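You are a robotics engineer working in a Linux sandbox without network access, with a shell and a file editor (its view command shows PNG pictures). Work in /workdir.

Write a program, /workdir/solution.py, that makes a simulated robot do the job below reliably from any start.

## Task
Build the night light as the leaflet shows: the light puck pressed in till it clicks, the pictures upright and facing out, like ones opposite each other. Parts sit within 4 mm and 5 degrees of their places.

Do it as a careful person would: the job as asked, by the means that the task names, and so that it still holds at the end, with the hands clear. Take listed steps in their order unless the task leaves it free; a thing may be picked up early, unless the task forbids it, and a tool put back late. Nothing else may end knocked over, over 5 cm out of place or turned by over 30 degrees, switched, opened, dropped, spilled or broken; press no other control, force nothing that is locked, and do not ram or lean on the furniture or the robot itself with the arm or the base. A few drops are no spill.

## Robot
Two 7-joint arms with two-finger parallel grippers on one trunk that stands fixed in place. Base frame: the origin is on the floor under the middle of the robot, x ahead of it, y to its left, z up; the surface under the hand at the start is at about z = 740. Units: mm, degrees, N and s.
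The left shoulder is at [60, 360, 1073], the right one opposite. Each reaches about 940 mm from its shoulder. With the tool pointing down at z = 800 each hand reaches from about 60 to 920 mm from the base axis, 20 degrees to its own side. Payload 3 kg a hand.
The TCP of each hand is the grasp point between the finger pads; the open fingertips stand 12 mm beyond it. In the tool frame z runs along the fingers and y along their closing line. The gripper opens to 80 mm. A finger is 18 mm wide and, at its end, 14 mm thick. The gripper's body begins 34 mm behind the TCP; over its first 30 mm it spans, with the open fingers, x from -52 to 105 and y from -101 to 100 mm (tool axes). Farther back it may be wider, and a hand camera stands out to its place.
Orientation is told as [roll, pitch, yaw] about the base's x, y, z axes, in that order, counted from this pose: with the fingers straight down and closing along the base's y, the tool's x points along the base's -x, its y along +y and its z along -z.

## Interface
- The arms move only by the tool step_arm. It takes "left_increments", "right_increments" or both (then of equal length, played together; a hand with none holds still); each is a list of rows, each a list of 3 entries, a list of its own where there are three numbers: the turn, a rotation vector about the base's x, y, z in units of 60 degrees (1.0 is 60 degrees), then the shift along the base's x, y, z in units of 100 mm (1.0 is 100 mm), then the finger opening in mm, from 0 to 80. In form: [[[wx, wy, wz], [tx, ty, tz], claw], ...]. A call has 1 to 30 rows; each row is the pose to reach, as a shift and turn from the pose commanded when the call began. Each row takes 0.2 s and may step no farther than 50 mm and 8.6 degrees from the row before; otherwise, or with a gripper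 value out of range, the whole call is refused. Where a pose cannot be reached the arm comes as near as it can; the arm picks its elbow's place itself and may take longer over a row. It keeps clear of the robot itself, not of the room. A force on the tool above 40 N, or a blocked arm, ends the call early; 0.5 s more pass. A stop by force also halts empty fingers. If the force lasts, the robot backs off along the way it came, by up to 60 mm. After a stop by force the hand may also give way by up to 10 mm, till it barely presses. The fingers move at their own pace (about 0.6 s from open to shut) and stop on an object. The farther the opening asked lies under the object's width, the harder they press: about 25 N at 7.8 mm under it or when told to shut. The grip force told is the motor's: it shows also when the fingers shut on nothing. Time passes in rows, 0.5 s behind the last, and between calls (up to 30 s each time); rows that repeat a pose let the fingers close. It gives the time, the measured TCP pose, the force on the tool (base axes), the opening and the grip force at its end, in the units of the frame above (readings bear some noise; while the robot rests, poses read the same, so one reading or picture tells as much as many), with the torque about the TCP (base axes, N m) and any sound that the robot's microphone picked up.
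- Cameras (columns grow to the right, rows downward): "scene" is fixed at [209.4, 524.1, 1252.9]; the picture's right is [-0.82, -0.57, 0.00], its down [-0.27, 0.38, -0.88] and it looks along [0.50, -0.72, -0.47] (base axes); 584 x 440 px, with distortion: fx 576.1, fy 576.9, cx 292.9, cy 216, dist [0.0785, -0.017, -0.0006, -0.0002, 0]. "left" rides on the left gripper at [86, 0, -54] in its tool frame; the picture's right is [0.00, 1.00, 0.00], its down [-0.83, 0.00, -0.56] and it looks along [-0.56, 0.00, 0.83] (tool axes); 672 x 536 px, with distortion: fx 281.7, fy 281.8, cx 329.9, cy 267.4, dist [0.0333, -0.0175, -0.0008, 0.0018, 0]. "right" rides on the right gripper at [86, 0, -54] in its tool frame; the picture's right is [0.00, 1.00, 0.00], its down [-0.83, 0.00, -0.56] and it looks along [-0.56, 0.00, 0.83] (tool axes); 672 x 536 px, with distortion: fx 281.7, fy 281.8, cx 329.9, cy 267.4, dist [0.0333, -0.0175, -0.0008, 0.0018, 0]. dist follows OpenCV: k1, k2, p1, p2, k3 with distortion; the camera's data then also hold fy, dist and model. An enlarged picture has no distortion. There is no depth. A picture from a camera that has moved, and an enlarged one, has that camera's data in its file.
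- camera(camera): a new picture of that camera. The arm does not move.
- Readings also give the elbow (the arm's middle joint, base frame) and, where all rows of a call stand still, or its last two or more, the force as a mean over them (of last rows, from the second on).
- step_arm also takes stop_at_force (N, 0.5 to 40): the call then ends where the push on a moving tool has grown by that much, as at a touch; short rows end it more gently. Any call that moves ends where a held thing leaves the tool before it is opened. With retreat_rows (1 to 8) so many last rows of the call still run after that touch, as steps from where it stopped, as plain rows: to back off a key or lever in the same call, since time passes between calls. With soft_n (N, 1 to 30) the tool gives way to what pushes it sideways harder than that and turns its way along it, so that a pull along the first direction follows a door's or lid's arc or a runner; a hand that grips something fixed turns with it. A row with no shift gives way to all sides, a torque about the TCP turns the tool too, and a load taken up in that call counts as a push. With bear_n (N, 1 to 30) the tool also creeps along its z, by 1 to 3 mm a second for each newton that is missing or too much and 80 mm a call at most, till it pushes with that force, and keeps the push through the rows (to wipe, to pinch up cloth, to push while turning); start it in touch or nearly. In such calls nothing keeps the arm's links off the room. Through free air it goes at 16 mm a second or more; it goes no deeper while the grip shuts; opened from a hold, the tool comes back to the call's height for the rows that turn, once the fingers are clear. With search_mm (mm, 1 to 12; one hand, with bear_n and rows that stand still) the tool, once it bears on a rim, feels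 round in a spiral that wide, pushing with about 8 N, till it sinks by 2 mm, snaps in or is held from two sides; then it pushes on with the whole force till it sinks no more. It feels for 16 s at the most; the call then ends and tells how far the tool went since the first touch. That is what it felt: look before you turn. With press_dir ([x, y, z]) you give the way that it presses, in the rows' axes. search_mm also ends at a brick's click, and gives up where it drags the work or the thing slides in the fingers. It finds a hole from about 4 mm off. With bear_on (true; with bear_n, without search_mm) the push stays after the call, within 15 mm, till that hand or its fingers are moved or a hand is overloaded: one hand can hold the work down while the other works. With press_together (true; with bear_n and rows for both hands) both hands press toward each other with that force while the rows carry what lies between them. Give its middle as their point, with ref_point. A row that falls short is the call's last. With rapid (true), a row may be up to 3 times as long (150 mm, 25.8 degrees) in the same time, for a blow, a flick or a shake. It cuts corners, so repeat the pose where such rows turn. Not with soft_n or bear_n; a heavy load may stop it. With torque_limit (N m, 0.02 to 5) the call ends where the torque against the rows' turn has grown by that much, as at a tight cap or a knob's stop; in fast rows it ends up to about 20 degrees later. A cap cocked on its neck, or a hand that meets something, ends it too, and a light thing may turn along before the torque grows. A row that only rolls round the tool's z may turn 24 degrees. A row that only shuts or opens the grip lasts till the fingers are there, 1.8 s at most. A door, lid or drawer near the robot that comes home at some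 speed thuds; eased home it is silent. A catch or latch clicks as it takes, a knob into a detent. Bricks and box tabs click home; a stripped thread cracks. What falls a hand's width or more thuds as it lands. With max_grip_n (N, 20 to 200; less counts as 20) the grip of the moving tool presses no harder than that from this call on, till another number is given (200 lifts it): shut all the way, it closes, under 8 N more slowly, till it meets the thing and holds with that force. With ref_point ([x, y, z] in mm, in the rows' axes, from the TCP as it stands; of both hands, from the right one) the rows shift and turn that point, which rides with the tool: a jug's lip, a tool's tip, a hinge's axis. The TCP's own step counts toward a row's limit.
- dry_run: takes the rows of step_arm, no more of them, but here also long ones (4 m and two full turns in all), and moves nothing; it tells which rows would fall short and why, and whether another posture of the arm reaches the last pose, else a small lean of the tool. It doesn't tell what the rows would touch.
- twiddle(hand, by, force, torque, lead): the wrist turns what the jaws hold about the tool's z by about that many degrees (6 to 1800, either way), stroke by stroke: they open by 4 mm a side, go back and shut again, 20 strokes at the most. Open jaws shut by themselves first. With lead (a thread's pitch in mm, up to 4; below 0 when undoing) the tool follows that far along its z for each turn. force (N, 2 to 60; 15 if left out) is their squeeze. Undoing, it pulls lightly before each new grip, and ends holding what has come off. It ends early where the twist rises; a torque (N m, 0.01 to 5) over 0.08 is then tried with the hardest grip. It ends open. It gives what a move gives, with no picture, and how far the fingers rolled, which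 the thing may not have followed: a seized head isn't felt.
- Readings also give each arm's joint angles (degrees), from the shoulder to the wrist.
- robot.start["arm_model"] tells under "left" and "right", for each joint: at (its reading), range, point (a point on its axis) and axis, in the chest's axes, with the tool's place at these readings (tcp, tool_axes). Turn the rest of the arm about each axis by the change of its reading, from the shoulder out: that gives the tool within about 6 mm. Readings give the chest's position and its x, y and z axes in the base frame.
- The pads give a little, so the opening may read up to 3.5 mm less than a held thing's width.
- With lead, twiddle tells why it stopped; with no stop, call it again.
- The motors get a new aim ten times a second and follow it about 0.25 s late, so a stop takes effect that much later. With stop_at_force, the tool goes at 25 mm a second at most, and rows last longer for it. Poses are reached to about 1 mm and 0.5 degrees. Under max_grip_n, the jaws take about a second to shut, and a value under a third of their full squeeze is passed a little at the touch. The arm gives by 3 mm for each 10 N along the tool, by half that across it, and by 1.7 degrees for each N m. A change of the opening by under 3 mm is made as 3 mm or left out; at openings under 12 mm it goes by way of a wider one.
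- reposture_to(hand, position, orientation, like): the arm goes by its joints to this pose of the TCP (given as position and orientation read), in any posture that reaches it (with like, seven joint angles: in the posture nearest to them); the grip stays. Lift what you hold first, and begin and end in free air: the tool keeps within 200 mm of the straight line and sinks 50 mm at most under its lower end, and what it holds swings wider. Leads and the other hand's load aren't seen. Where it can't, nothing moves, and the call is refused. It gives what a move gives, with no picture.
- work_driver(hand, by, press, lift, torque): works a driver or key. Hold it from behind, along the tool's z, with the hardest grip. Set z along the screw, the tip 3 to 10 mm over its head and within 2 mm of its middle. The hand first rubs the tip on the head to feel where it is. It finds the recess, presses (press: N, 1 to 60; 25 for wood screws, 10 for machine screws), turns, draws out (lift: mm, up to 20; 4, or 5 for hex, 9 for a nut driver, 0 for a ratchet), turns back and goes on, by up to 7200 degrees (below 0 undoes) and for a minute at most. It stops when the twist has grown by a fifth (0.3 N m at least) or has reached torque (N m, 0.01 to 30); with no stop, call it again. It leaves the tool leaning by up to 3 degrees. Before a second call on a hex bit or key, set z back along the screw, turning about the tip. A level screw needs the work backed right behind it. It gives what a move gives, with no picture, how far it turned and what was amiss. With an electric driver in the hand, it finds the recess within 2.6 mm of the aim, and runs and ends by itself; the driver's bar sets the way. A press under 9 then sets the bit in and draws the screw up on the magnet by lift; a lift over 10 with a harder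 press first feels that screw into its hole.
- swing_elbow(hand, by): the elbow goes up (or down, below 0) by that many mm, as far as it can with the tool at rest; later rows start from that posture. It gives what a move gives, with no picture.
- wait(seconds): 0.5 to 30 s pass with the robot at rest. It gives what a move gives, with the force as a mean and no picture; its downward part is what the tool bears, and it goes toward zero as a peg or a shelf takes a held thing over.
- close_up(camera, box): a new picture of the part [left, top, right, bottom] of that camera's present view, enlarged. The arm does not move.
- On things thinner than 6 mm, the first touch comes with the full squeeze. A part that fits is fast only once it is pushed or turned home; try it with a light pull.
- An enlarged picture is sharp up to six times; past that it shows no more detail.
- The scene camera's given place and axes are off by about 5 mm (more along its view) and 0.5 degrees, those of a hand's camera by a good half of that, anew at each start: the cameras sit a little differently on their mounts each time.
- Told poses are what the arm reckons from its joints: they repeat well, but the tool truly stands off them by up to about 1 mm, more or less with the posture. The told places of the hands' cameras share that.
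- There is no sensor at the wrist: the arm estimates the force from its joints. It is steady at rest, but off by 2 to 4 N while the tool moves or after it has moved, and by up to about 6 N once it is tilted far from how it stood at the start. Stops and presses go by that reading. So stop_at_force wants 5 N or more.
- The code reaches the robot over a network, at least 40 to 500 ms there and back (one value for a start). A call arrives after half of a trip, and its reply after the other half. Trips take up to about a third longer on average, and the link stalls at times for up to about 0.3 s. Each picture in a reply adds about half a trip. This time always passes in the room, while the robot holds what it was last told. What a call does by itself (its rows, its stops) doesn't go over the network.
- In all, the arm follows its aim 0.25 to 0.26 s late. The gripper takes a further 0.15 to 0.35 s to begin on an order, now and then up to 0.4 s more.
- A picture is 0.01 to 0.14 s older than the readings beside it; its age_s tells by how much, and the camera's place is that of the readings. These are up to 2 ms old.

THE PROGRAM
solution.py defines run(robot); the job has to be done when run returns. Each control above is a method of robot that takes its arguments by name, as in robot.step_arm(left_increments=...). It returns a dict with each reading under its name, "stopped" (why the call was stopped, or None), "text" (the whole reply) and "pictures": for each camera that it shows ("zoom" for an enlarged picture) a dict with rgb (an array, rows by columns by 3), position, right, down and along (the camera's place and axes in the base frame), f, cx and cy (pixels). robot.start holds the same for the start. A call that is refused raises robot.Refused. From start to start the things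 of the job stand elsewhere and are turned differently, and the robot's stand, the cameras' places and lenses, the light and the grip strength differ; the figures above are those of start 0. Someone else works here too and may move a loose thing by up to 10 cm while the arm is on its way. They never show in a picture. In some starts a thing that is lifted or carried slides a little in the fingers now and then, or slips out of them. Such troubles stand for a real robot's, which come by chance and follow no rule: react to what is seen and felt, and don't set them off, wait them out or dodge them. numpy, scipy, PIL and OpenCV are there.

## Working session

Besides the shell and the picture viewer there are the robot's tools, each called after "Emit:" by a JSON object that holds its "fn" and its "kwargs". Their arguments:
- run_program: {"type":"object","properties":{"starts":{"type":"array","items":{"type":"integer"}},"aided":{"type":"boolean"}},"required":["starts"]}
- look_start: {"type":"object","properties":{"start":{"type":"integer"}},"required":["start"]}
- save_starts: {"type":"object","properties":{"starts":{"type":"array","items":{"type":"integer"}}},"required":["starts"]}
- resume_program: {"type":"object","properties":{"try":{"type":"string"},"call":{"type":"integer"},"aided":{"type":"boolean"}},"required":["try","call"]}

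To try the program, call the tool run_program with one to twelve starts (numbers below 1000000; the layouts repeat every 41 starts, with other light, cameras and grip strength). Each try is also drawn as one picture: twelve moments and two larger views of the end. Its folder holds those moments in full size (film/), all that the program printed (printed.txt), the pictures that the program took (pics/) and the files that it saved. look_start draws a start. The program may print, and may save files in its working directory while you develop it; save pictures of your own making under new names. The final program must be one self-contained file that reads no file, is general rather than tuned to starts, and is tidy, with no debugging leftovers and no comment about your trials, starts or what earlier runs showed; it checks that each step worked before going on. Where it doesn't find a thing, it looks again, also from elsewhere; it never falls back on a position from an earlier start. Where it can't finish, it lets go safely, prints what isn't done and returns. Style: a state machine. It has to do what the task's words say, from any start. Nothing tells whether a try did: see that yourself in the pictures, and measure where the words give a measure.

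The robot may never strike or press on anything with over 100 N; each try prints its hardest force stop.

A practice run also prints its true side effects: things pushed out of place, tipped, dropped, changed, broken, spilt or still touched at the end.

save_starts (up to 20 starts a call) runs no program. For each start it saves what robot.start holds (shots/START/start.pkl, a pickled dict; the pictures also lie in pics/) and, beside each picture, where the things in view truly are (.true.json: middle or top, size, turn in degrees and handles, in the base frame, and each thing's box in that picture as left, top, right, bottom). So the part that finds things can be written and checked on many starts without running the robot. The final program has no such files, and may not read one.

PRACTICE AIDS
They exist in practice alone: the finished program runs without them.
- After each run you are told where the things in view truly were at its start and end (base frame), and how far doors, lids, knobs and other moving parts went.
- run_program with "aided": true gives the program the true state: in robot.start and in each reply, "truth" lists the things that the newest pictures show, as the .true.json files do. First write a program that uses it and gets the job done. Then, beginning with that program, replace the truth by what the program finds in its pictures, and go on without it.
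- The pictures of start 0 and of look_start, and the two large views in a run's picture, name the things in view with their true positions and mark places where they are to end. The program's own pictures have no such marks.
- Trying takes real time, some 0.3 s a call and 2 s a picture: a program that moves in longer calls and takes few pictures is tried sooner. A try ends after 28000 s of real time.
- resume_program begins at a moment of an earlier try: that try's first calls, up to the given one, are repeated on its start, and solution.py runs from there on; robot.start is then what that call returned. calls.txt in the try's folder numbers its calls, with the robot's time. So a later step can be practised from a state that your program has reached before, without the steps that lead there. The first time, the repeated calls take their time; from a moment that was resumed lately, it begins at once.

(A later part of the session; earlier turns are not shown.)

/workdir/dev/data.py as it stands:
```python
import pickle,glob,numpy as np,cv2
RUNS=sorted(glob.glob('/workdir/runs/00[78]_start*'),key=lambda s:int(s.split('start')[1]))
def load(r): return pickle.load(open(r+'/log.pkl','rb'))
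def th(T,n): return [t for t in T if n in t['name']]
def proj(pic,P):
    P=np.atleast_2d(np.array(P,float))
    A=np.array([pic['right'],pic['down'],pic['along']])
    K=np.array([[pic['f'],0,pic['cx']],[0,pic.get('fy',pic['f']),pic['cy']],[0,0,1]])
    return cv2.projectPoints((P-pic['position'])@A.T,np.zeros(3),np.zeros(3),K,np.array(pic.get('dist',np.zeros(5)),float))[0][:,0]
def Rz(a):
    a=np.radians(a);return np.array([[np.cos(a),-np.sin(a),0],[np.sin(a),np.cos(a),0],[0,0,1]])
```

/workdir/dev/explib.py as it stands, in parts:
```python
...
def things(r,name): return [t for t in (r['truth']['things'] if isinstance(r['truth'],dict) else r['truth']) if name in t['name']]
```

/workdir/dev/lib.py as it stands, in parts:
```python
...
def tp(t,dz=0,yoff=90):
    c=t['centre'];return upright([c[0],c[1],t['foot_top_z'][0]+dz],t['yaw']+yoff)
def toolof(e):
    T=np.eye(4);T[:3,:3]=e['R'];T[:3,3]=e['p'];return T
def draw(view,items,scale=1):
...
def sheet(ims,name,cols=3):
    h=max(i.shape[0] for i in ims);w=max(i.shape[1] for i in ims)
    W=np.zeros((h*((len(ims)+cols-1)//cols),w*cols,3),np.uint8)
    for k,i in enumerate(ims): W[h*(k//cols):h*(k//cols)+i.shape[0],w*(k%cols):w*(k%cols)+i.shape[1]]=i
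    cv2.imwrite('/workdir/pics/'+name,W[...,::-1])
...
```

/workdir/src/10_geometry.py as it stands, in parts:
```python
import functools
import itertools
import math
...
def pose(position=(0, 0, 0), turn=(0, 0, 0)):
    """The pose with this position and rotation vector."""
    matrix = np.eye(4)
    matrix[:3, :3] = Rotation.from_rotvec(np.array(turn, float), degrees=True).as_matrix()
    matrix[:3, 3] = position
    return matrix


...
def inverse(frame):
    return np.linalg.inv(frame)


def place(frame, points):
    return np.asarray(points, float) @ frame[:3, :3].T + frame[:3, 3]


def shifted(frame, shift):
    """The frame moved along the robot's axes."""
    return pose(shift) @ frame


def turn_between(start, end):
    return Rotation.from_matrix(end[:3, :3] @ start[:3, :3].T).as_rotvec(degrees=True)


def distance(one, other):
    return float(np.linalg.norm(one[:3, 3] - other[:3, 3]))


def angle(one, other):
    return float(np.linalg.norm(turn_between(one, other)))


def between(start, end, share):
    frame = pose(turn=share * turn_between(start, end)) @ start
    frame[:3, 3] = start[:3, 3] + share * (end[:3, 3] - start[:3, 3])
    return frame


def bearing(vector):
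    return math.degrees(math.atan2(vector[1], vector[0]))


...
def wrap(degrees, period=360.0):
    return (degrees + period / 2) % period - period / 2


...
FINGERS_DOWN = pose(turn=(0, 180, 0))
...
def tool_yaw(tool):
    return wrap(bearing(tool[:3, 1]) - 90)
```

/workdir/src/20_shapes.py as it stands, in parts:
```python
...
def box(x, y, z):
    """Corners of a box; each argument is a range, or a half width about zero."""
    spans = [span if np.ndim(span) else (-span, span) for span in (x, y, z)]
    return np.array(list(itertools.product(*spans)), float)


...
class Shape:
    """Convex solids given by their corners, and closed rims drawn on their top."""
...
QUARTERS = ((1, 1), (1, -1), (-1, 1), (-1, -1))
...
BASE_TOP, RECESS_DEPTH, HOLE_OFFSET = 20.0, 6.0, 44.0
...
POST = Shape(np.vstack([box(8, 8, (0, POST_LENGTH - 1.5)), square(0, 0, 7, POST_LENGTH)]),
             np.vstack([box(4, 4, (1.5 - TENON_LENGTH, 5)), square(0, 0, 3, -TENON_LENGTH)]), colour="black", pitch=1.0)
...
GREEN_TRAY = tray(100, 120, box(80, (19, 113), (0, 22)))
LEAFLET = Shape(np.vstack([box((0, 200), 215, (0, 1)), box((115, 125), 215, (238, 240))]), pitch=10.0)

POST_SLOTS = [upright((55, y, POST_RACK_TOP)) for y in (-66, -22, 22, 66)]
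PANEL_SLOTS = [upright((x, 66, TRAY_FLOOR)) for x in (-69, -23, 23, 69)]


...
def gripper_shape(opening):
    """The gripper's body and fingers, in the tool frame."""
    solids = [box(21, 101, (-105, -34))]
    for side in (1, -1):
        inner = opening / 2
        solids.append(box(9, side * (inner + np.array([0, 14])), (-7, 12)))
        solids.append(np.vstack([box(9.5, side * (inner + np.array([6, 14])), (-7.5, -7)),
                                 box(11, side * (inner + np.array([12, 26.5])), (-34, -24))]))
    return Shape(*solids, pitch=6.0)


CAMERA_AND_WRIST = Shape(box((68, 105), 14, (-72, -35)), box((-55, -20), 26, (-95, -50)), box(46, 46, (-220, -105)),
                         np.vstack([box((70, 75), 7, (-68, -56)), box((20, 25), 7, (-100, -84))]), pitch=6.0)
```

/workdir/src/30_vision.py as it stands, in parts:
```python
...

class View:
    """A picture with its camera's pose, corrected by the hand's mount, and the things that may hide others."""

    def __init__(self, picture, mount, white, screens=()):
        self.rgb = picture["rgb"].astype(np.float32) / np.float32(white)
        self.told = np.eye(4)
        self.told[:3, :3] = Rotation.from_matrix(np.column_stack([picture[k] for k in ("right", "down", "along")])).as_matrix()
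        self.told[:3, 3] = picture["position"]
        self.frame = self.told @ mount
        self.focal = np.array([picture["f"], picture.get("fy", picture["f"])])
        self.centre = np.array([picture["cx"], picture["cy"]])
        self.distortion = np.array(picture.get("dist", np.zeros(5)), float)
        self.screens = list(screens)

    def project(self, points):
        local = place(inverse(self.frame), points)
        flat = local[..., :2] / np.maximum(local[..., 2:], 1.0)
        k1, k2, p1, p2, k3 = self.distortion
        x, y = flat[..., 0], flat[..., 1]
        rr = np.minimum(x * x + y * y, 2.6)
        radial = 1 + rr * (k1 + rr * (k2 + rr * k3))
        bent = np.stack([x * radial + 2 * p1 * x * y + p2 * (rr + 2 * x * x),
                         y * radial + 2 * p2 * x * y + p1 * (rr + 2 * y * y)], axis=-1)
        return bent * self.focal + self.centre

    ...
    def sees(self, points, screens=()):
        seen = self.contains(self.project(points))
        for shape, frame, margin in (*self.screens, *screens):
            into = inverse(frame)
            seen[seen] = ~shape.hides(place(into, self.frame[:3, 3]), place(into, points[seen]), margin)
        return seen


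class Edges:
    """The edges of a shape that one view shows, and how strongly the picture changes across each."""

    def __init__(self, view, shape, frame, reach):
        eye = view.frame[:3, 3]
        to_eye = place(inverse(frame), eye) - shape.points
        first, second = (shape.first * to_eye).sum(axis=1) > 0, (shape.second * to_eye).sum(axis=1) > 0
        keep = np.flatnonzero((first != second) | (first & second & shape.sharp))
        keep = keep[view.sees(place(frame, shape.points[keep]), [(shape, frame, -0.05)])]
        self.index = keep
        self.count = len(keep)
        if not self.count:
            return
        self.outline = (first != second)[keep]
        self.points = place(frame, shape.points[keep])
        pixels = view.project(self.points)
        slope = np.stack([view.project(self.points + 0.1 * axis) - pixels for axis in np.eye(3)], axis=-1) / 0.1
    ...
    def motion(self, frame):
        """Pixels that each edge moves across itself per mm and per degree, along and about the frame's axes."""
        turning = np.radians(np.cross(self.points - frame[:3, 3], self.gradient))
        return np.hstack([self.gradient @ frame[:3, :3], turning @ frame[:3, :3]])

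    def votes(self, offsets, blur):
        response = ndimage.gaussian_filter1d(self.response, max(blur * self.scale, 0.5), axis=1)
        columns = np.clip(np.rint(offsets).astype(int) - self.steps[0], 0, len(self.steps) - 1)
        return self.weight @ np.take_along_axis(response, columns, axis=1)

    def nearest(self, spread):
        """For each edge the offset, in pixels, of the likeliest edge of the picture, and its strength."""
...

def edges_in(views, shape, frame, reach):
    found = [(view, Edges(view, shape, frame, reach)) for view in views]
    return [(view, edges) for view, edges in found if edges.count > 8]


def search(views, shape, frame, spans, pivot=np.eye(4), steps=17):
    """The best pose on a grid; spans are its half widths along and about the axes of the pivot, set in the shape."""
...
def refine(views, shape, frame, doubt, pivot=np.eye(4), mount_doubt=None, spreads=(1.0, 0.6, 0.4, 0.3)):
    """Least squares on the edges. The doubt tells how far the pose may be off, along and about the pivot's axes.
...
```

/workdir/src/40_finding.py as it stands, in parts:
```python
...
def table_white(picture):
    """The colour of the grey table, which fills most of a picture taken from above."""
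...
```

View /workdir/pics/m.png

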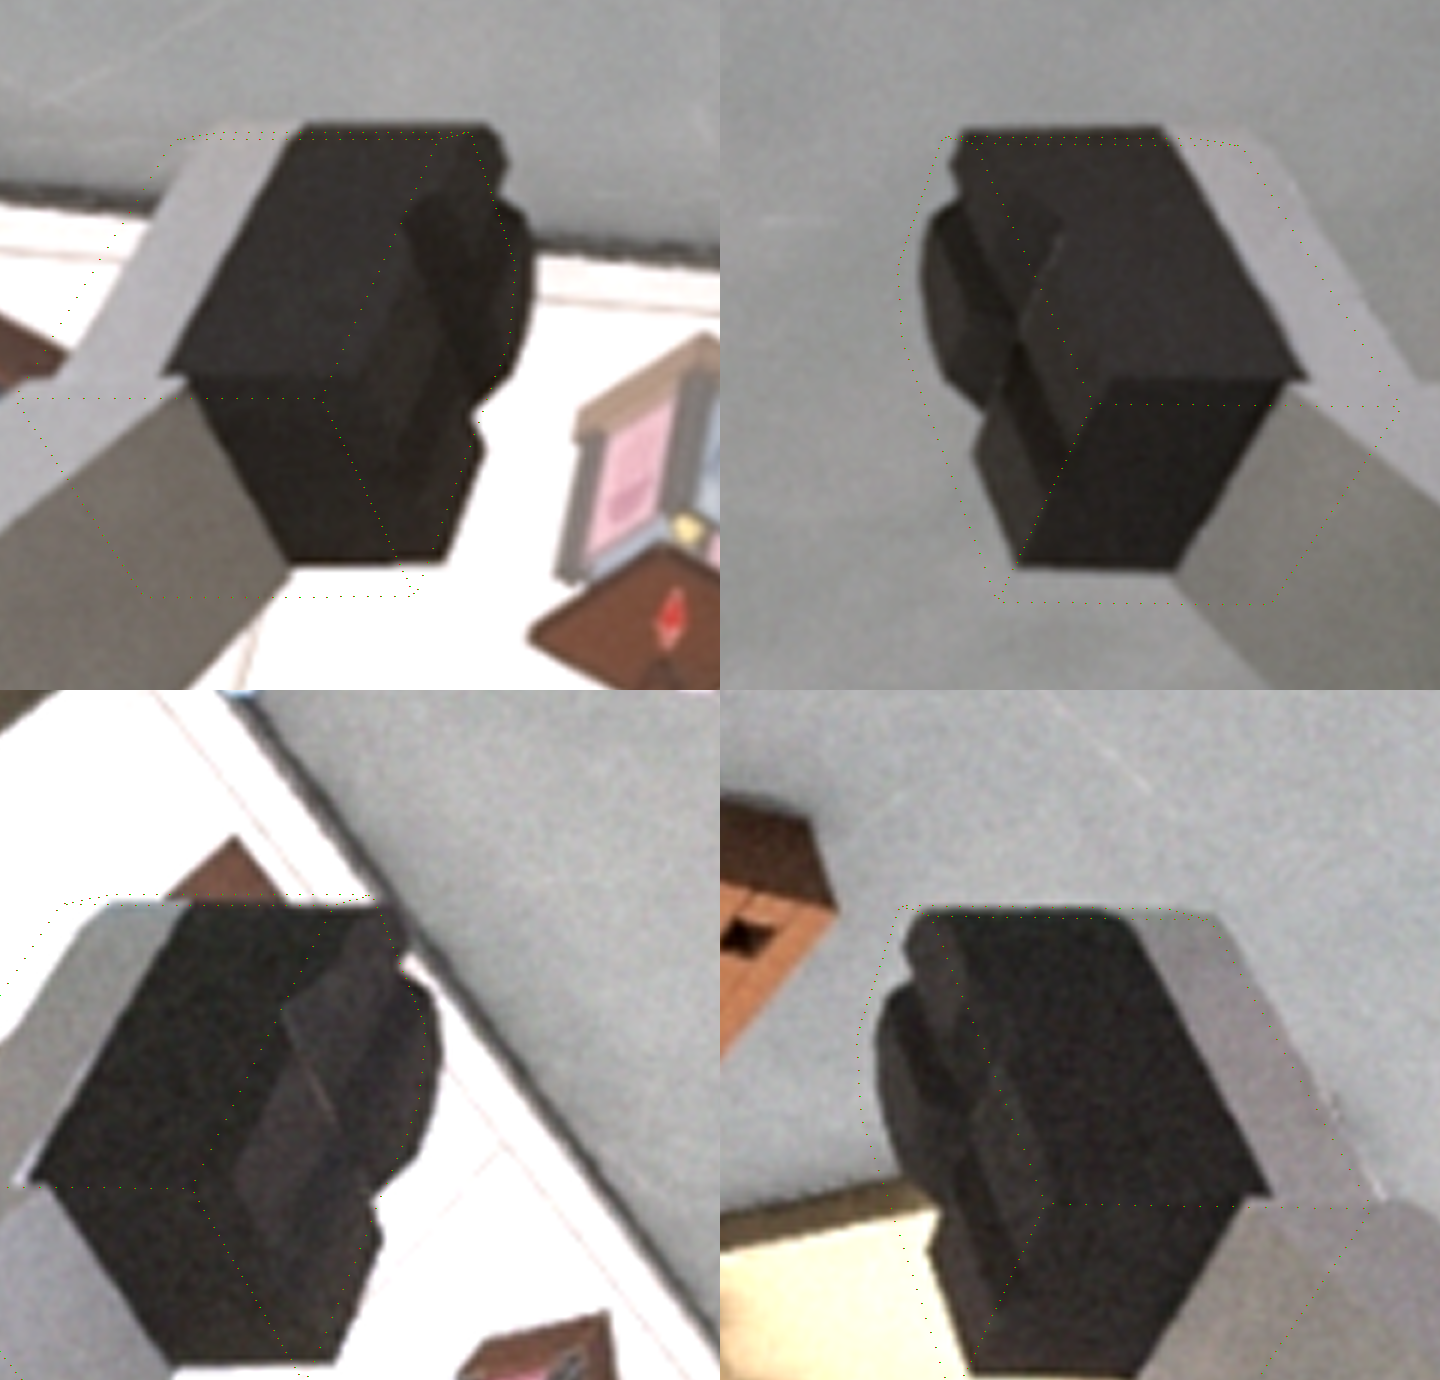

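```bash
cd /workdir/dev; cat > m5.py <<'E'
from lib import *
import pickle,sys
cal=pickle.load(open('cal.pkl','rb'))
def pads(opening,hx=8.7,z0=-5.2,z1=12,t=9.5,c=2.0):
    solids=[]
    for side in (1,-1):
        y=side*(opening/2+np.array([0,t]))
        solids.append(np.vstack([box(hx,y,(z0,z1-3)),box(hx-c/2,y,(z0,z1-c/2)),box(hx-3,y,(z0,z1))]))
    return Shape(*solids,colour='black',pitch=.7)
D=[]
for r in RUNS:
    log,T=load(r)
    for side in ('left','right'):
        es=[e for e in log if e['tag'] in('survey','post','panel') and e['side']==side and e['kind']==side]
        D.append((r,side,es))
def test(show=False,**kw):
    out=[];ims=[]
    for r,side,es in D:
        M,white,_=cal[r,side]; row=[]
        for e in es:
            v=View(e['pic'],np.eye(4),white); Tl=toolof(e); P=pads(round(e['opening'],1),**kw)
            v.frame=Tl@CAM
            f=Tl@inverse(Tl)
            f=search([v],P,Tl,[5,5,9,0,0,0],pivot=pose(turn=(0,-34,0)))
            f,s=refine([v],P,f,[5,5,5,.2,.2,1],pivot=pose(turn=(0,-34,0)),spreads=(1,.6,.4,.3))
            v.frame=Tl@inverse(f)@v.frame
            Mf=inverse(v.told)@v.frame
            # where the base-calibrated camera's point (0,0,30) is put by the finger-calibrated one
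            row.append(np.r_[place(inverse(Tl)@v.frame@inverse(v.told@M)@Tl,[0,0,20]),s])
            if len(ims)<4 and e['tag']!='survey': im=draw(v,[(P,Tl)],6); ims+=[im[325*6:440*6,135*6:255*6],im[325*6:440*6,410*6:530*6]]
        out.append(np.r_[row[0]-(0,0,20,0),row[1]-row[0]])
        if show: print(r.split('start')[1],side,out[-1])
    out=np.array(out);print(kw,out.mean(0),out.std(0)); sheet(ims,'m.png',2)
e=D[0][2][0]; CAM=inverse(toolof(e))@View(e['pic'],np.eye(4),1).told
print(CAM)
test(True)
E
python3 m5.py
```

```text
[[  0.    -0.83  -0.56  85.41]
 [  1.     0.    -0.     0.47]
 [  0.    -0.56   0.83 -53.48]
 [  0.     0.     0.     1.  ]]
0 left [ 1.09  0.17 -0.08  0.77 -1.51 -0.82  0.18 -0.  ]
0 right [-0.51  0.92  0.24  0.74 -1.12 -0.52 -0.61  0.  ]
1 left [ 0.59  0.9   0.48  0.76  0.03 -0.32 -0.29 -0.  ]
1 right [ 0.64 -0.88  0.2   0.78  0.04  1.23  0.41 -0.01]
2 left [ 0.77  1.18 -0.18  0.71 -0.56  0.37  0.14  0.  ]
2 right [ 0.91  0.34 -0.1   0.77 -0.84  0.19  0.62 -0.04]
3 left [-0.43 -1.22 -0.52  0.77  0.17 -0.05  0.25 -0.03]
3 right [ 1.13  1.06  0.23  0.74 -2.06 -0.53 -0.27  0.02]
4 left [ 0.1  -0.36 -1.06  0.76 -0.85 -1.65  0.91 -0.05]
4 right [ 0.08  0.43 -0.28  0.73 -1.48 -0.17 -0.11 -0.03]
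5 left [ 1.46 -1.96 -0.37  0.79 -0.16  0.59  0.07 -0.01]
5 right [ 0.96 -0.5  -1.07  0.76  0.07 -0.14  1.27  0.01]
6 left [ 0.34 -0.32 -0.09  0.79 -0.42 -0.25 -0.19 -0.01]
6 right [ 0.63  0.54  0.42  0.75 -0.22 -0.79  0.66  0.04]
7 left [ 1.05 -0.57  0.33  0.73  0.09  0.98 -0.27  0.  ]
7 right [ 0.29 -0.65 -0.34  0.78  0.08 -0.52  0.44 -0.01]
8 left [ 1.12 -0.8  -1.65  0.76 -1.05  0.19  1.03 -0.02]
8 right [-0.25  0.51  0.69  0.73 -0.24 -0.84  0.11  0.01]
9 left [-0.3   0.24  0.23  0.77 -0.06  0.26 -1.19 -0.05]
9 right [ 0.62  0.28 -0.38  0.74 -2.13 -0.   -0.34  0.02]
10 left [ 0.58  1.87  0.31  0.76 -0.3  -1.12  0.32 -0.02]
10 right [ 0.56 -0.29  0.21  0.77 -1.28  0.93  0.52 -0.01]
12 left [ 0.77 -1.52 -1.23  0.71 -0.11  0.67  1.55  0.02]
12 right [-0.79 -0.7  -0.15  0.76 -0.15 -0.6   0.55 -0.01]
13 left [-0.29  1.32 -0.05  0.73 -0.03  0.2   0.06  0.02]
13 right [ 0.16  0.2   0.77  0.74 -0.19  0.72 -0.02  0.  ]
15 left [ 0.34  0.13  0.56  0.79 -0.69  0.35 -0.26 -0.02]
15 right [ 0.86 -0.21  0.1   0.78 -0.4   1.43 -0.17 -0.05]
17 left [ 1.12  1.55  0.61  0.75 -0.03 -0.59 -0.26 -0.03]
17 right [ 0.58 -0.32 -0.45  0.75 -0.19  0.88  0.47  0.01]
18 left [ 0.92  1.3  -0.9   0.72 -0.17  0.49  1.29  0.05]
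18 right [ 0.99 -1.2   0.17  0.75 -0.68  1.51 -0.46 -0.01]
19 left [-0.24 -1.07  0.14  0.76 -0.53 -0.23 -0.54 -0.02]
19 right [ 0.25  0.29 -0.07  0.77 -0.52 -1.5   0.18 -0.02]
{} [ 0.47  0.02 -0.1   0.75 -0.51  0.01  0.18 -0.01] [0.55 0.91 0.56 0.02 0.6  0.78 0.58 0.02]
```

View /workdir/pics/m.png

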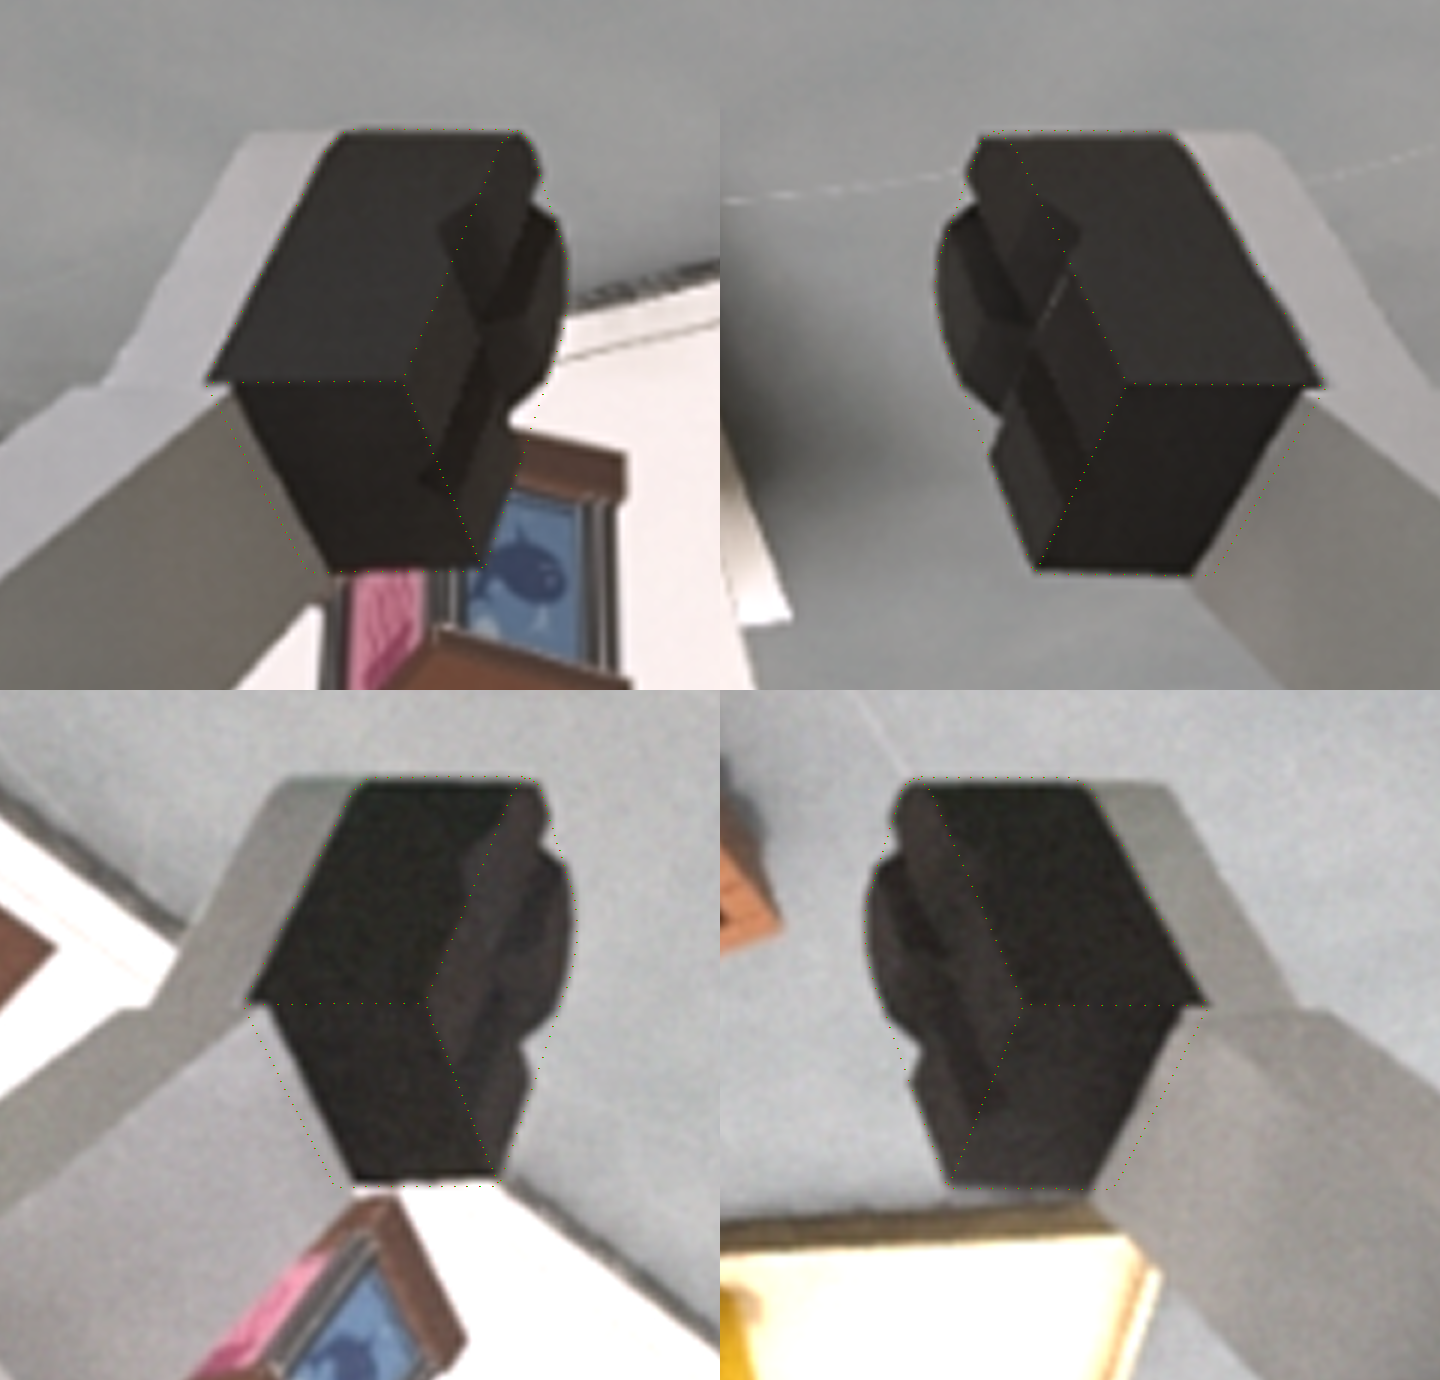

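```bash
cd /workdir/dev; cat > m6.py <<'E'
from lib import *
import pickle
for n in range(6):
    s=pickle.load(open(f'../shots/{n}/start.pkl','rb'))
    for side in ('left','right'):
        Tl=np.eye(4);Tl[:3,3]=s[side+'_position'];Tl[:3,:3]=Rotation.from_euler('xyz',s[side+'_orientation'],degrees=True).as_matrix()@FINGERS_DOWN[:3,:3]
        C=inverse(Tl)@View(s['pictures'][side],np.eye(4),1).told
        print(n,side,C[:3,3],C[:3,2]*100)
log,T=load(RUNS[0])
for e in log:
    C=inverse(toolof(e))@View(e['pic'],np.eye(4),1).told
    print(e['tag'],e['side'],e['kind'],e['p'],C[:3,3],C[:3,2]*100,e['pic']['position'],e['pic'].get('age_s'))
E
python3 m6.py
```

```text
0 left [ 86.7   1.1 -53.7] [-56.27  -0.06  82.67]
0 right [ 86.4   -0.85 -52.9 ] [-56.24  -0.07  82.68]
1 left [ 86.    -0.85 -54.2 ] [-56.24   0.    82.68]
1 right [ 85.8   1.1 -53.1] [-56.22   0.01  82.7 ]
2 left [ 86.   -0.6 -54.2] [-56.19  -0.05  82.72]
2 right [ 86.09   0.55 -53.05] [-56.3   -0.13  82.64]
3 left [ 87.1   0.7 -54.1] [-56.29  -0.02  82.65]
3 right [ 86.2  -0.8 -53.1] [-56.26   0.01  82.68]
4 left [ 86.31   1.29 -54.05] [-56.15  -0.03  82.75]
4 right [ 86.9   -0.95 -52.8 ] [-56.17   0.06  82.73]
5 left [ 85.2   0.1 -53.9] [-56.12  -0.07  82.77]
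5 right [ 86.6    0.65 -53.1 ] [-56.11  -0.12  82.78]
survey left left [ 659.   130.2 1070.9] [ 85.41   0.47 -53.48] [-56.3   -0.13  82.65] [ 590.6  130.7 1144.9] 0.053
survey right right [ 660.1 -229.9 1069.1] [ 86.64  -0.9  -53.29] [-56.46  -0.04  82.54] [ 590.2 -230.8 1143. ] 0.029
cal right zoom [660.8 -70.1 899.7] [ 86.48  -0.49 -53.25] [-56.33   0.16  82.62] [574.6 -70.1 953.4] 0.031
cal right zoom [661.3 -70.2 899.5] [ 87.19   0.4  -53.  ] [-56.04  -0.16  82.82] [ 660.9 -157.2  952.8] 0.023
cal right zoom [661.3 -70.6 899.8] [ 86.17   1.25 -53.1 ] [-56.11  -0.03  82.78] [746.9 -78.8 953.2] 0.035
cal right zoom [660.9 -70.1 990.2] [ 87.11   0.57 -53.15] [-56.06  -0.15  82.81] [ 660.3 -157.3 1043.2] 0.047
cal right zoom [661.  -70.5 990. ] [ 86.71  -0.65 -53.2 ] [-56.23   0.12  82.69] [ 574.1  -71.  1042.9] 0.026
panel right right [ 636.3 -232.1  899.6] [ 87.33  -0.12 -53.1 ] [-56.03  -0.19  82.83] [ 612.4 -316.1  952.7] 0.027
panel right zoom [ 636.3 -232.1  899.6] [ 87.07   0.06 -53.3 ] [-56.01  -0.27  82.85] [ 612.3 -315.8  952.9] 0.028
roof right right [ 626.1 -351.2  900.2] [ 87.16   0.02 -53.05] [-55.96  -0.12  82.88] [ 601.8 -435.   953.1] 0.038
roof right zoom [ 626.1 -351.2  900.2] [ 87.16   0.02 -53.05] [-55.89  -0.06  82.93] [ 601.8 -435.   953.1] 0.039
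cal left zoom [660.6 -70.4 989.5] [ 87.39   0.3  -53.55] [-56.19  -0.22  82.72] [ 573.3  -70.1 1043.2] 0.053
cal left zoom [659.5 -70.6 900.1] [ 86.79   1.21 -53.75] [-56.29   0.03  82.65] [572.8 -69.2 954. ] 0.031
cal left zoom [660.3 -70.2 899.9] [ 86.89  -0.71 -54.1 ] [-56.33   0.08  82.63] [659.5  16.5 954.3] 0.023
cal left zoom [660.  -70.6 899.9] [ 85.91  -1.54 -54.15] [-56.26   0.38  82.67] [745.2 -61.9 954.5] 0.025
cal left zoom [660.2 -70.2 990. ] [ 87.01  -0.61 -54.21] [-56.3   -0.02  82.65] [ 659.5   17.  1043.9] 0.036
puck left left [643.3 201.9 880.4] [ 86.74   1.12 -53.85] [-56.36  -0.04  82.6 ] [557.9 216.6 934.4] 0.048
puck left zoom [643.3 201.9 880.4] [ 86.71   0.93 -53.75] [-56.32  -0.07  82.63] [557.9 216.4 934.3] 0.025
dif left left [629.1 130.4 880. ] [ 86.9    0.32 -53.95] [-56.3   -0.35  82.64] [543.4 144.2 934.1] 0.026
dif left zoom [629.1 130.4 880. ] [ 86.93   0.52 -53.95] [-56.3   -0.37  82.64] [543.4 144.4 934.1] 0.036
post left left [680.9 160.  890.5] [ 86.98   1.1  -53.6 ] [-56.35   0.09  82.61] [595.4 175.  944.4] 0.037
post left zoom [680.9 160.  890.5] [ 87.05   0.89 -53.7 ] [-56.41   0.12  82.57] [595.3 174.8 944.5] 0.037
```

```bash
cd /workdir/dev; cat > m7.py <<'E'
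from lib import *
import pickle,sys
exec(open('m5.py').read().split('D=[]')[0])
NOM=np.eye(4);NOM[:3,:3]=np.array([[0,1,0],[-.8267,0,-.5627],[-.5627,0,.8267]]).T;NOM[:3,3]=(86,0,-54)
NOM[:3,:3]=Rotation.from_matrix(NOM[:3,:3]).as_matrix()
res={0:[],1:[],2:[]};mounts={}
for r in RUNS:
    log,T=load(r);B=tp(th(T,'base')[0])
    for side in ('left','right'):
        e=[e for e in log if e['tag']=='survey' and e['side']==side][0]
        white=table_white(e['pic']);v=View(e['pic'],np.eye(4),white);v.frame=NOM.copy();P=pads(round(e['opening'],1))
        f=search([v],P,np.eye(4),[5,5,9,0,0,0],pivot=pose(turn=(0,-34,0)))
        f,s=refine([v],P,f,[5,5,5,.01,.01,1],pivot=NOM,spreads=(1,.6,.4,.3))
        C=inverse(f)@NOM; mounts[r,side]=(C,white)
        for mode in res:
            errs=[]
            for e in [e for e in log if e['tag']=='cal' and e['side']==side]:
                v=View(e['pic'],np.eye(4),white,[(gripper_shape(80),toolof(e),6)])
                Tl=toolof(e)
                # zoom pictures may have their own axes; keep the told turn
                if mode==0: v.frame=v.told@inverse(NOM)@C
                if mode==1: v.frame=Tl@C
                if mode==2: v.frame=v.told@inverse(NOM)@C; v.frame[:3,3]=place(Tl,C[:3,3])
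                f=search([v],BASE,B,[4,4,0,0,0,2]); f,s=refine([v],BASE,f,[3,3,3,.5,.5,2],spreads=(1.5,1,.6,.4))
                errs.append(np.r_[f[:3,3]-B[:3,3],turn_between(B,f)[:2],s])
            errs=np.array(errs);res[mode].append(np.r_[errs.mean(0),errs.std(0)])
        print(r.split('start')[1],side,inverse(NOM)[:3]@C[:,3],res[0][-1],res[1][-1][:3],res[1][-1][6:9])
for m in res:
    a=np.array(res[m]);print(m,'mean',a.mean(0),'\n rms',np.sqrt((a**2).mean(0)))
pickle.dump(mounts,open('mounts.pkl','wb'))
E
python3 m7.py | tail -22
```

```text
9 left [-1.96  1.56  2.14] [-0.77 -0.33  0.06 -0.17  0.12  0.93  0.3   0.49  0.4   0.16  0.05  0.07] [ 0.62 -0.21  0.07] [0.41 0.32 0.33]
9 right [-2.56  1.9   0.89] [-0.02  1.36 -1.32  0.36  0.32  0.97  0.29  0.24  0.44  0.64  0.36  0.02] [-0.17  1.99 -0.3 ] [0.46 0.64 0.56]
10 left [-4.23 -1.79  0.22] [ 0.53  0.35  0.11  0.02 -0.22  0.96  0.65  0.51  0.09  0.13  0.13  0.04] [0.67 1.52 0.  ] [0.85 0.95 0.21]
10 right [-0.21  0.15  0.62] [ 0.38  1.31 -1.22  0.19  0.05  0.95  0.49  0.64  0.38  0.09  0.22  0.04] [ 0.08  1.09 -0.57] [0.59 0.45 0.4 ]
12 left [-2.01 -0.63  4.14] [ 0.47  1.33 -0.47 -0.03  0.13  0.97  0.05  0.24  0.13  0.09  0.09  0.03] [-0.21 -0.25 -0.42] [0.26 0.24 0.19]
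12 right [2.29 2.4  0.51] [-1.75  1.11 -1.18  0.28 -0.05  0.95  0.28  0.23  0.14  0.15  0.13  0.06] [-0.76  1.05 -0.27] [0.45 0.46 0.16]
13 left [2.92 1.86 8.13] [-1.35 -1.61 -0.38 -0.22  0.26  0.96  0.58  0.7   0.25  0.1   0.15  0.03] [-0.7  -0.22 -0.6 ] [0.53 0.5  0.26]
13 right [ 1.73  0.86 -5.01] [-0.66 -0.34 -1.97 -0.11  0.2   0.98  0.44  0.32  0.18  0.07  0.18  0.02] [-0.81  0.03 -0.84] [0.23 0.22 0.41]
15 left [ 0.76 -0.02 -1.38] [-0.24  0.34 -0.17  0.2   0.17  0.96  0.42  0.47  0.14  0.07  0.07  0.04] [ 0.31  0.53 -0.06] [0.27 0.35 0.42]
15 right [ 1.57 -3.12 -4.59] [ 0.99  0.73 -1.18  0.3  -0.27  0.97  0.37  0.43  0.13  0.18  0.32  0.03] [ 0.43  0.23 -0.23] [0.76 0.73 0.18]
17 left [-0.26 -0.49 -3.3 ] [ 0.68 -1.02 -0.47 -0.61 -0.42  0.94  0.25  0.39  0.55  0.48  0.29  0.04] [-0.22 -0.77 -0.65] [0.35 0.26 0.62]
17 right [ 0.21 -0.49 -2.19] [-0.08  0.11 -0.93  0.01 -0.13  0.95  0.53  0.51  0.41  0.68  0.47  0.03] [-0.04 -0.04 -0.29] [0.68 0.69 0.49]
18 left [0.   1.65 4.71] [-0.02 -0.62 -0.04  0.1  -0.07  1.    0.48  0.48  0.07  0.16  0.15  0.  ] [-0.27  0.45 -0.1 ] [0.14 0.2  0.11]
18 right [ 0.04 -1.69 -0.03] [ 0.57  1.96 -0.92  0.   -0.08  0.99  0.2   0.44  0.13  0.15  0.19  0.01] [-0.51  1.35  0.15] [0.34 0.38 0.26]
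19 left [-0.39 -2.73  1.44] [-0.45  1.09 -0.71  0.1   0.1   0.98  0.42  0.26  0.33  0.08  0.32  0.02] [ 0.02 -0.41 -0.8 ] [0.67 0.21 0.19]
19 right [1.23 0.5  3.82] [-0.78 -0.32 -1.38 -0.    0.09  1.    0.22  0.48  0.29  0.08  0.14  0.01] [ 0.48 -0.08 -0.34] [0.14 0.39 0.18]
0 mean [-0.15  0.23 -0.64  0.    0.04  0.97  0.43  0.42  0.26  0.2   0.2   0.03] 
 rms [0.73 0.88 0.94 0.18 0.15 0.97 0.48 0.46 0.3  0.28 0.23 0.03]
1 mean [ 0.01  0.17 -0.17 -0.    0.02  0.97  0.44  0.45  0.28  0.2   0.2   0.03] 
 rms [0.46 0.75 0.43 0.17 0.14 0.97 0.5  0.5  0.32 0.28 0.23 0.03]
2 mean [-0.06  0.2  -0.22  0.01  0.04  0.97  0.47  0.42  0.28  0.2   0.2   0.03] 
 rms [0.48 0.78 0.44 0.19 0.15 0.97 0.52 0.46 0.33 0.28 0.23 0.03]
```

```bash
cd /workdir; python3 - <<'E'
s=open('src/10_geometry.py').read()
s=s.replace('''import functools
''','''import dataclasses
import enum
import functools
''')
open('src/10_geometry.py','w').write(s)

s=open('src/20_shapes.py').read()
s=s.replace('''POST_SLOTS =''','''

def posts_at(*spots):
    return Shape(*[POST.solids[0] + (x, y, 0) for x, y in spots], colour="black", pitch=1.0)


GATE = posts_at((0, HOLE_OFFSET), (0, -HOLE_OFFSET))
CORNER_POSTS = posts_at(*(HOLE_OFFSET * np.array(QUARTERS)))

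POST_SLOTS =''').replace('pitch=10.0)\n\n\n\n','pitch=10.0)\n\n\n')
s=s.replace('''CAMERA_AND_WRIST =''','''def finger_pads(opening):
    pads = [np.vstack([box(half, side * (opening / 2 + np.array([0, 9.5])), (-5.2, tip))
                       for half, tip in ((8.7, 9), (7.7, 11), (5.7, 12))]) for side in (1, -1)]
    return Shape(*pads, colour="black", pitch=0.7)


CAMERA_AND_WRIST =''')
s=s.replace("box(9, side * (inner + np.array([0, 14])), (-7, 12))","box(9, side * (inner + np.array([0, 14.3])), (-5.5, 12))")
s=s.replace("box(9.5, side * (inner + np.array([6, 14])), (-7.5, -7))","box(9, side * (inner + np.array([8, 15.5])), (-6, -5.5))")
s=s.replace("box(11, side * (inner + np.array([12, 26.5])), (-34, -24))","box(11, side * (inner + np.array([10.5, 27])), (-34, -22))")
open('src/20_shapes.py','w').write(s)

s=open('src/30_vision.py').read()
a=s.index('class View:'); b=s.index('    def project')
s=s[:a]+'''class View:
    """A picture with its camera's pose. Screens are (shape, frame, margin) of what may hide other things."""

    def __init__(self, picture, frame, white=1.0, hands=()):
        self.rgb = picture["rgb"].astype(np.float32) / np.float32(white)
        self.frame = frame
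        self.focal = np.array([picture["f"], picture.get("fy", picture["f"])])
        self.centre = np.array([picture["cx"], picture["cy"]])
        self.distortion = np.array(picture.get("dist", np.zeros(5)), float)
        self.hands = list(hands)

'''+s[b:]
s=s.replace("(*self.screens, *screens)","(*self.hands, *screens)")
s=s.replace("def __init__(self, view, shape, frame, reach):","def __init__(self, view, shape, frame, reach, screens=()):")
s=s.replace("[(shape, frame, -0.05)])]","[(shape, frame, -0.05), *screens])]")
a=s.index('def edges_in')
s=s[:a]+'''def edges_in(views, shape, frame, reach, screens):
    found = [Edges(view, shape, frame, reach, screens) for view in views]
    return [edges for edges in found if edges.count > 8]


def search(views, shape, frame, spans, pivot=np.eye(4), screens=(), steps=17):
    """The best pose on a grid; spans are its half widths along and about the axes of the pivot, set in the shape."""
    spans = np.array(spans, float)
    axes = frame @ pivot
    grid = np.array(list(itertools.product(*[np.linspace(-s, s, steps) if s else [0.0] for s in spans])))
    radius = np.linalg.norm(shape.corners - pivot[:3, 3], axis=1).max()
    reach = np.linalg.norm(spans[:3]) + radius * math.radians(np.linalg.norm(spans[3:]))
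    total = np.zeros(len(grid))
    for edges in edges_in(views, shape, frame, reach, screens):
        total += edges.votes(edges.motion(axes) @ grid.T, spans[:3].max() / steps)
    best = grid[total.argmax()] if total.any() else np.zeros(6)
    return axes @ pose(best[:3], best[3:]) @ inverse(pivot)


def refine(views, shape, frame, doubt, pivot=np.eye(4), screens=(), spreads=(1.0, 0.6, 0.4, 0.3)):
    """Least squares on the edges. The doubt tells how far the pose may be off, along and about the pivot's axes.

    Returns the pose and its support: the share of its edges that the pictures confirm.
    """
    stiffness = 1 / np.maximum(doubt, 1e-4) ** 2
    moved, support = np.zeros(6), 0.0
    for spread in spreads:
        axes = frame @ pivot
        found = edges_in(views, shape, frame, 3 * spread, screens)
        if not found:
            return frame, 0.0
        rows = np.vstack([edges.motion(axes) for edges in found])
        offsets, strengths = np.hstack([edges.nearest(spread) for edges in found])
        lengths = np.concatenate([edges.weight for edges in found])
        slack = np.concatenate([np.full(edges.count, max(0.8 * spread * edges.scale, 0.8)) for edges in found])
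        step = np.zeros(6)
        for _ in range(8):
            misfit = (offsets - rows @ step) / slack
            trust = np.minimum(2 * strengths, 1) * lengths / (1 + misfit ** 2) ** 2 / slack ** 2
            step = np.linalg.solve(rows.T * trust @ rows + np.diag(stiffness), rows.T * trust @ offsets - stiffness * moved)
        moved += step
        frame = axes @ pose(step[:3], step[3:]) @ inverse(pivot)
        support = float(lengths @ ((strengths > 0.12) & (np.abs(misfit) < 2)) / lengths.sum())
    return frame, support


def fit(views, shape, frame, spans, doubt, pivot=np.eye(4), screens=()):
    return refine(views, shape, search(views, shape, frame, spans, pivot, screens), doubt, pivot, screens)
'''
open('src/30_vision.py','w').write(s)
E
cat > src/50_hand.py <<'E'
# ---------------------------------------------------------------------------
# One arm with its gripper and camera
# ---------------------------------------------------------------------------

class Trouble(Exception):
    """A step did not go as it should."""


class Slipped(Trouble):
    """The held part has left the fingers."""


class Hand:
    ROW_TURN, ROWS_PER_CALL = 7.5, 20
    FLANGE, WRIST_OFFSET, ARM_LENGTH = 207.0, 88.0, 719.0

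    def __init__(self, robot, side):
        self.robot, self.side = robot, side
        self.sign = 1 if side == "left" else -1
        self.shoulder = np.array([60.0, 360.0 * self.sign, 1073.0])
        self.roll_range = robot.start["arm_model"][side]["range"][6]
        self.read(robot.start)
        self.claw = 80.0
        self.load = None
        picture = robot.start["pictures"][side]
        told = pose(picture["position"])
        told[:3, :3] = Rotation.from_matrix(np.column_stack([picture[k] for k in ("right", "down", "along")])).as_matrix()
        self.mount = inverse(self.tool) @ told
        self.lens = View(picture, self.mount)
        self.white = np.ones(3)

    def read(self, reply):
        turn = Rotation.from_euler("xyz", reply[self.side + "_orientation"], degrees=True)
        self.tool = pose(reply[self.side + "_position"], turn.as_rotvec(degrees=True)) @ FINGERS_DOWN
        self.opening = reply[self.side + "_opening"]
        self.force = np.array(reply[self.side + "_force"])
        self.sound = reply.get("sound") or ""

    def shapes(self, tool=None, opening=None):
        tool = self.tool if tool is None else tool
        return [(gripper_shape(round(self.opening if opening is None else opening)), tool), (CAMERA_AND_WRIST, tool)]

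    def unwrapped_yaw(self, tool):
        middle = self.sign * np.mean(self.roll_range) + bearing(tool[:3, 3] - self.shoulder)
        return middle + wrap(tool_yaw(tool) - middle)

    def reaches(self, tool, spare=10.0):
        """Whether the arm is long enough for the pose, and its last joint turns far enough."""
        x, y, z = place(inverse(tool), self.shoulder)
        stretch = math.hypot(math.hypot(x, y) - self.WRIST_OFFSET, z + self.FLANGE)
        roll = self.sign * (self.unwrapped_yaw(tool) - bearing(tool[:3, 3] - self.shoulder))
        return stretch < self.ARM_LENGTH - spare and self.roll_range[0] + 8 < roll < self.roll_range[1] - 8

    def path(self, goal, pace):
        """Poses on the straight line to the goal, turning the way that the last joint allows."""
        first, last = self.unwrapped_yaw(self.tool), self.unwrapped_yaw(goal)
        start = self.tool @ np.eye(4)
        start[:3, :3] = (pose(turn=(0, 0, last - first)) @ self.tool)[:3, :3]
        turning = math.hypot(last - first, angle(start, goal)) + 0.2 * min(abs(last - first), angle(start, goal))
        count = math.ceil(max(distance(start, goal) / pace, turning / self.ROW_TURN, 1))
        poses = []
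        for share in np.arange(1, count + 1) / count:
            frame = between(start, goal, share)
            frame[:3, :3] = pose(turn=(0, 0, (first - last) * (1 - share)))[:3, :3] @ frame[:3, :3]
            poses.append(frame)
        return poses

    def send(self, poses, **options):
        rows = [[(turn_between(self.tool, frame) / 60).tolist(), ((frame - self.tool)[:3, 3] / 100).tolist(), self.claw]
                for frame in poses]
        reply = self.robot.step_arm(**{self.side + "_increments": rows}, **options)
        self.read(reply)
        if self.load is not None and self.opening < self.load - max(1.5, 0.25 * self.load):
            self.load = None
            raise Slipped(f"the {self.side} hand lost its part")
        return reply["stopped"]

    def try_move(self, goal, pace=40.0, **options):
        """Goes straight to the goal; returns False where something stopped the hand."""
        for _ in range(12):
            poses = self.path(goal, pace)
            if self.send(poses[:self.ROWS_PER_CALL], **options):
                return False
            if len(poses) <= self.ROWS_PER_CALL:
                return True
        return False

    def move(self, goal, pace=40.0):
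        if not self.try_move(goal, pace):
            raise Trouble(f"the {self.side} hand was stopped on its way")
        if distance(self.tool, goal) > 15 or angle(self.tool, goal) > 6:
            raise Trouble(f"the {self.side} hand fell short")

    def settle(self, goal, pace=40.0):
        """Moves, then takes out what the arm's readings say is left."""
        self.move(goal, pace)
        for _ in range(3):
            if distance(self.tool, goal) < 0.3 and angle(self.tool, goal) < 0.2:
                break
            self.send([goal, goal])

    def feel(self, goal, force, pace):
        """Moves until the push has grown by this force; returns whether it got all the way."""
        return self.try_move(goal, pace, stop_at_force=force)

    def rise_to(self, height, pace=40.0):
        if self.tool[2, 3] < height - 2:
            self.move(shifted(self.tool, (0, 0, height - self.tool[2, 3])), pace)

    def open(self, claw):
        self.load, self.claw = None, float(claw)
        if abs(self.opening - claw) > 1.5:
            self.send([self.tool] * 3)

    def grip(self, force):
        self.claw = 0.0
        self.send([self.tool] * 5, max_grip_n=force)

    def calibrate(self):
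        """Takes the white from the table and the camera's true place from the finger pads that it sees."""
        picture = self.robot.camera(camera=self.side)["pictures"][self.side]
        self.white = table_white(picture)
        view = View(picture, self.mount, self.white)
        pads, along_view = finger_pads(self.opening), self.mount.copy()
        frame = search([view], pads, np.eye(4), (7, 7, 12, 0, 0, 0), along_view, steps=21)
        frame, support = refine([view], pads, frame, (5, 5, 5, 0, 0, 1), along_view)
        if support > 0.6:
            self.mount = self.lens.frame = inverse(frame) @ self.mount
        return support > 0.6

    def look(self, points=None, others=()):
        """A view from the hand's camera, enlarged to these points if any are given."""
        if points is None:
            picture = self.robot.camera(camera=self.side)["pictures"][self.side]
        else:
            size = np.array(self.lens.rgb.shape[1::-1], float)
            pixels = np.clip(self.lens.project(place(inverse(self.tool), points)), 0, size)
            low, high = pixels.min(axis=0), pixels.max(axis=0)
            half = size / 2 * np.clip(((high - low) / size).max(), 1 / 6, 1)
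            middle = np.clip((low + high) / 2, half, size - half)
            window = [int(value) for value in (*(middle - half), *(middle + half))]
            picture = self.robot.close_up(camera=self.side, box=window)["pictures"]["zoom"]
        hands = [(gripper_shape(round(self.opening)), self.tool, 0.4)] + [(*solid, 3.0) for solid in others]
        return View(picture, self.tool @ self.mount, self.white, hands)
E
```

```text
(no output)
```

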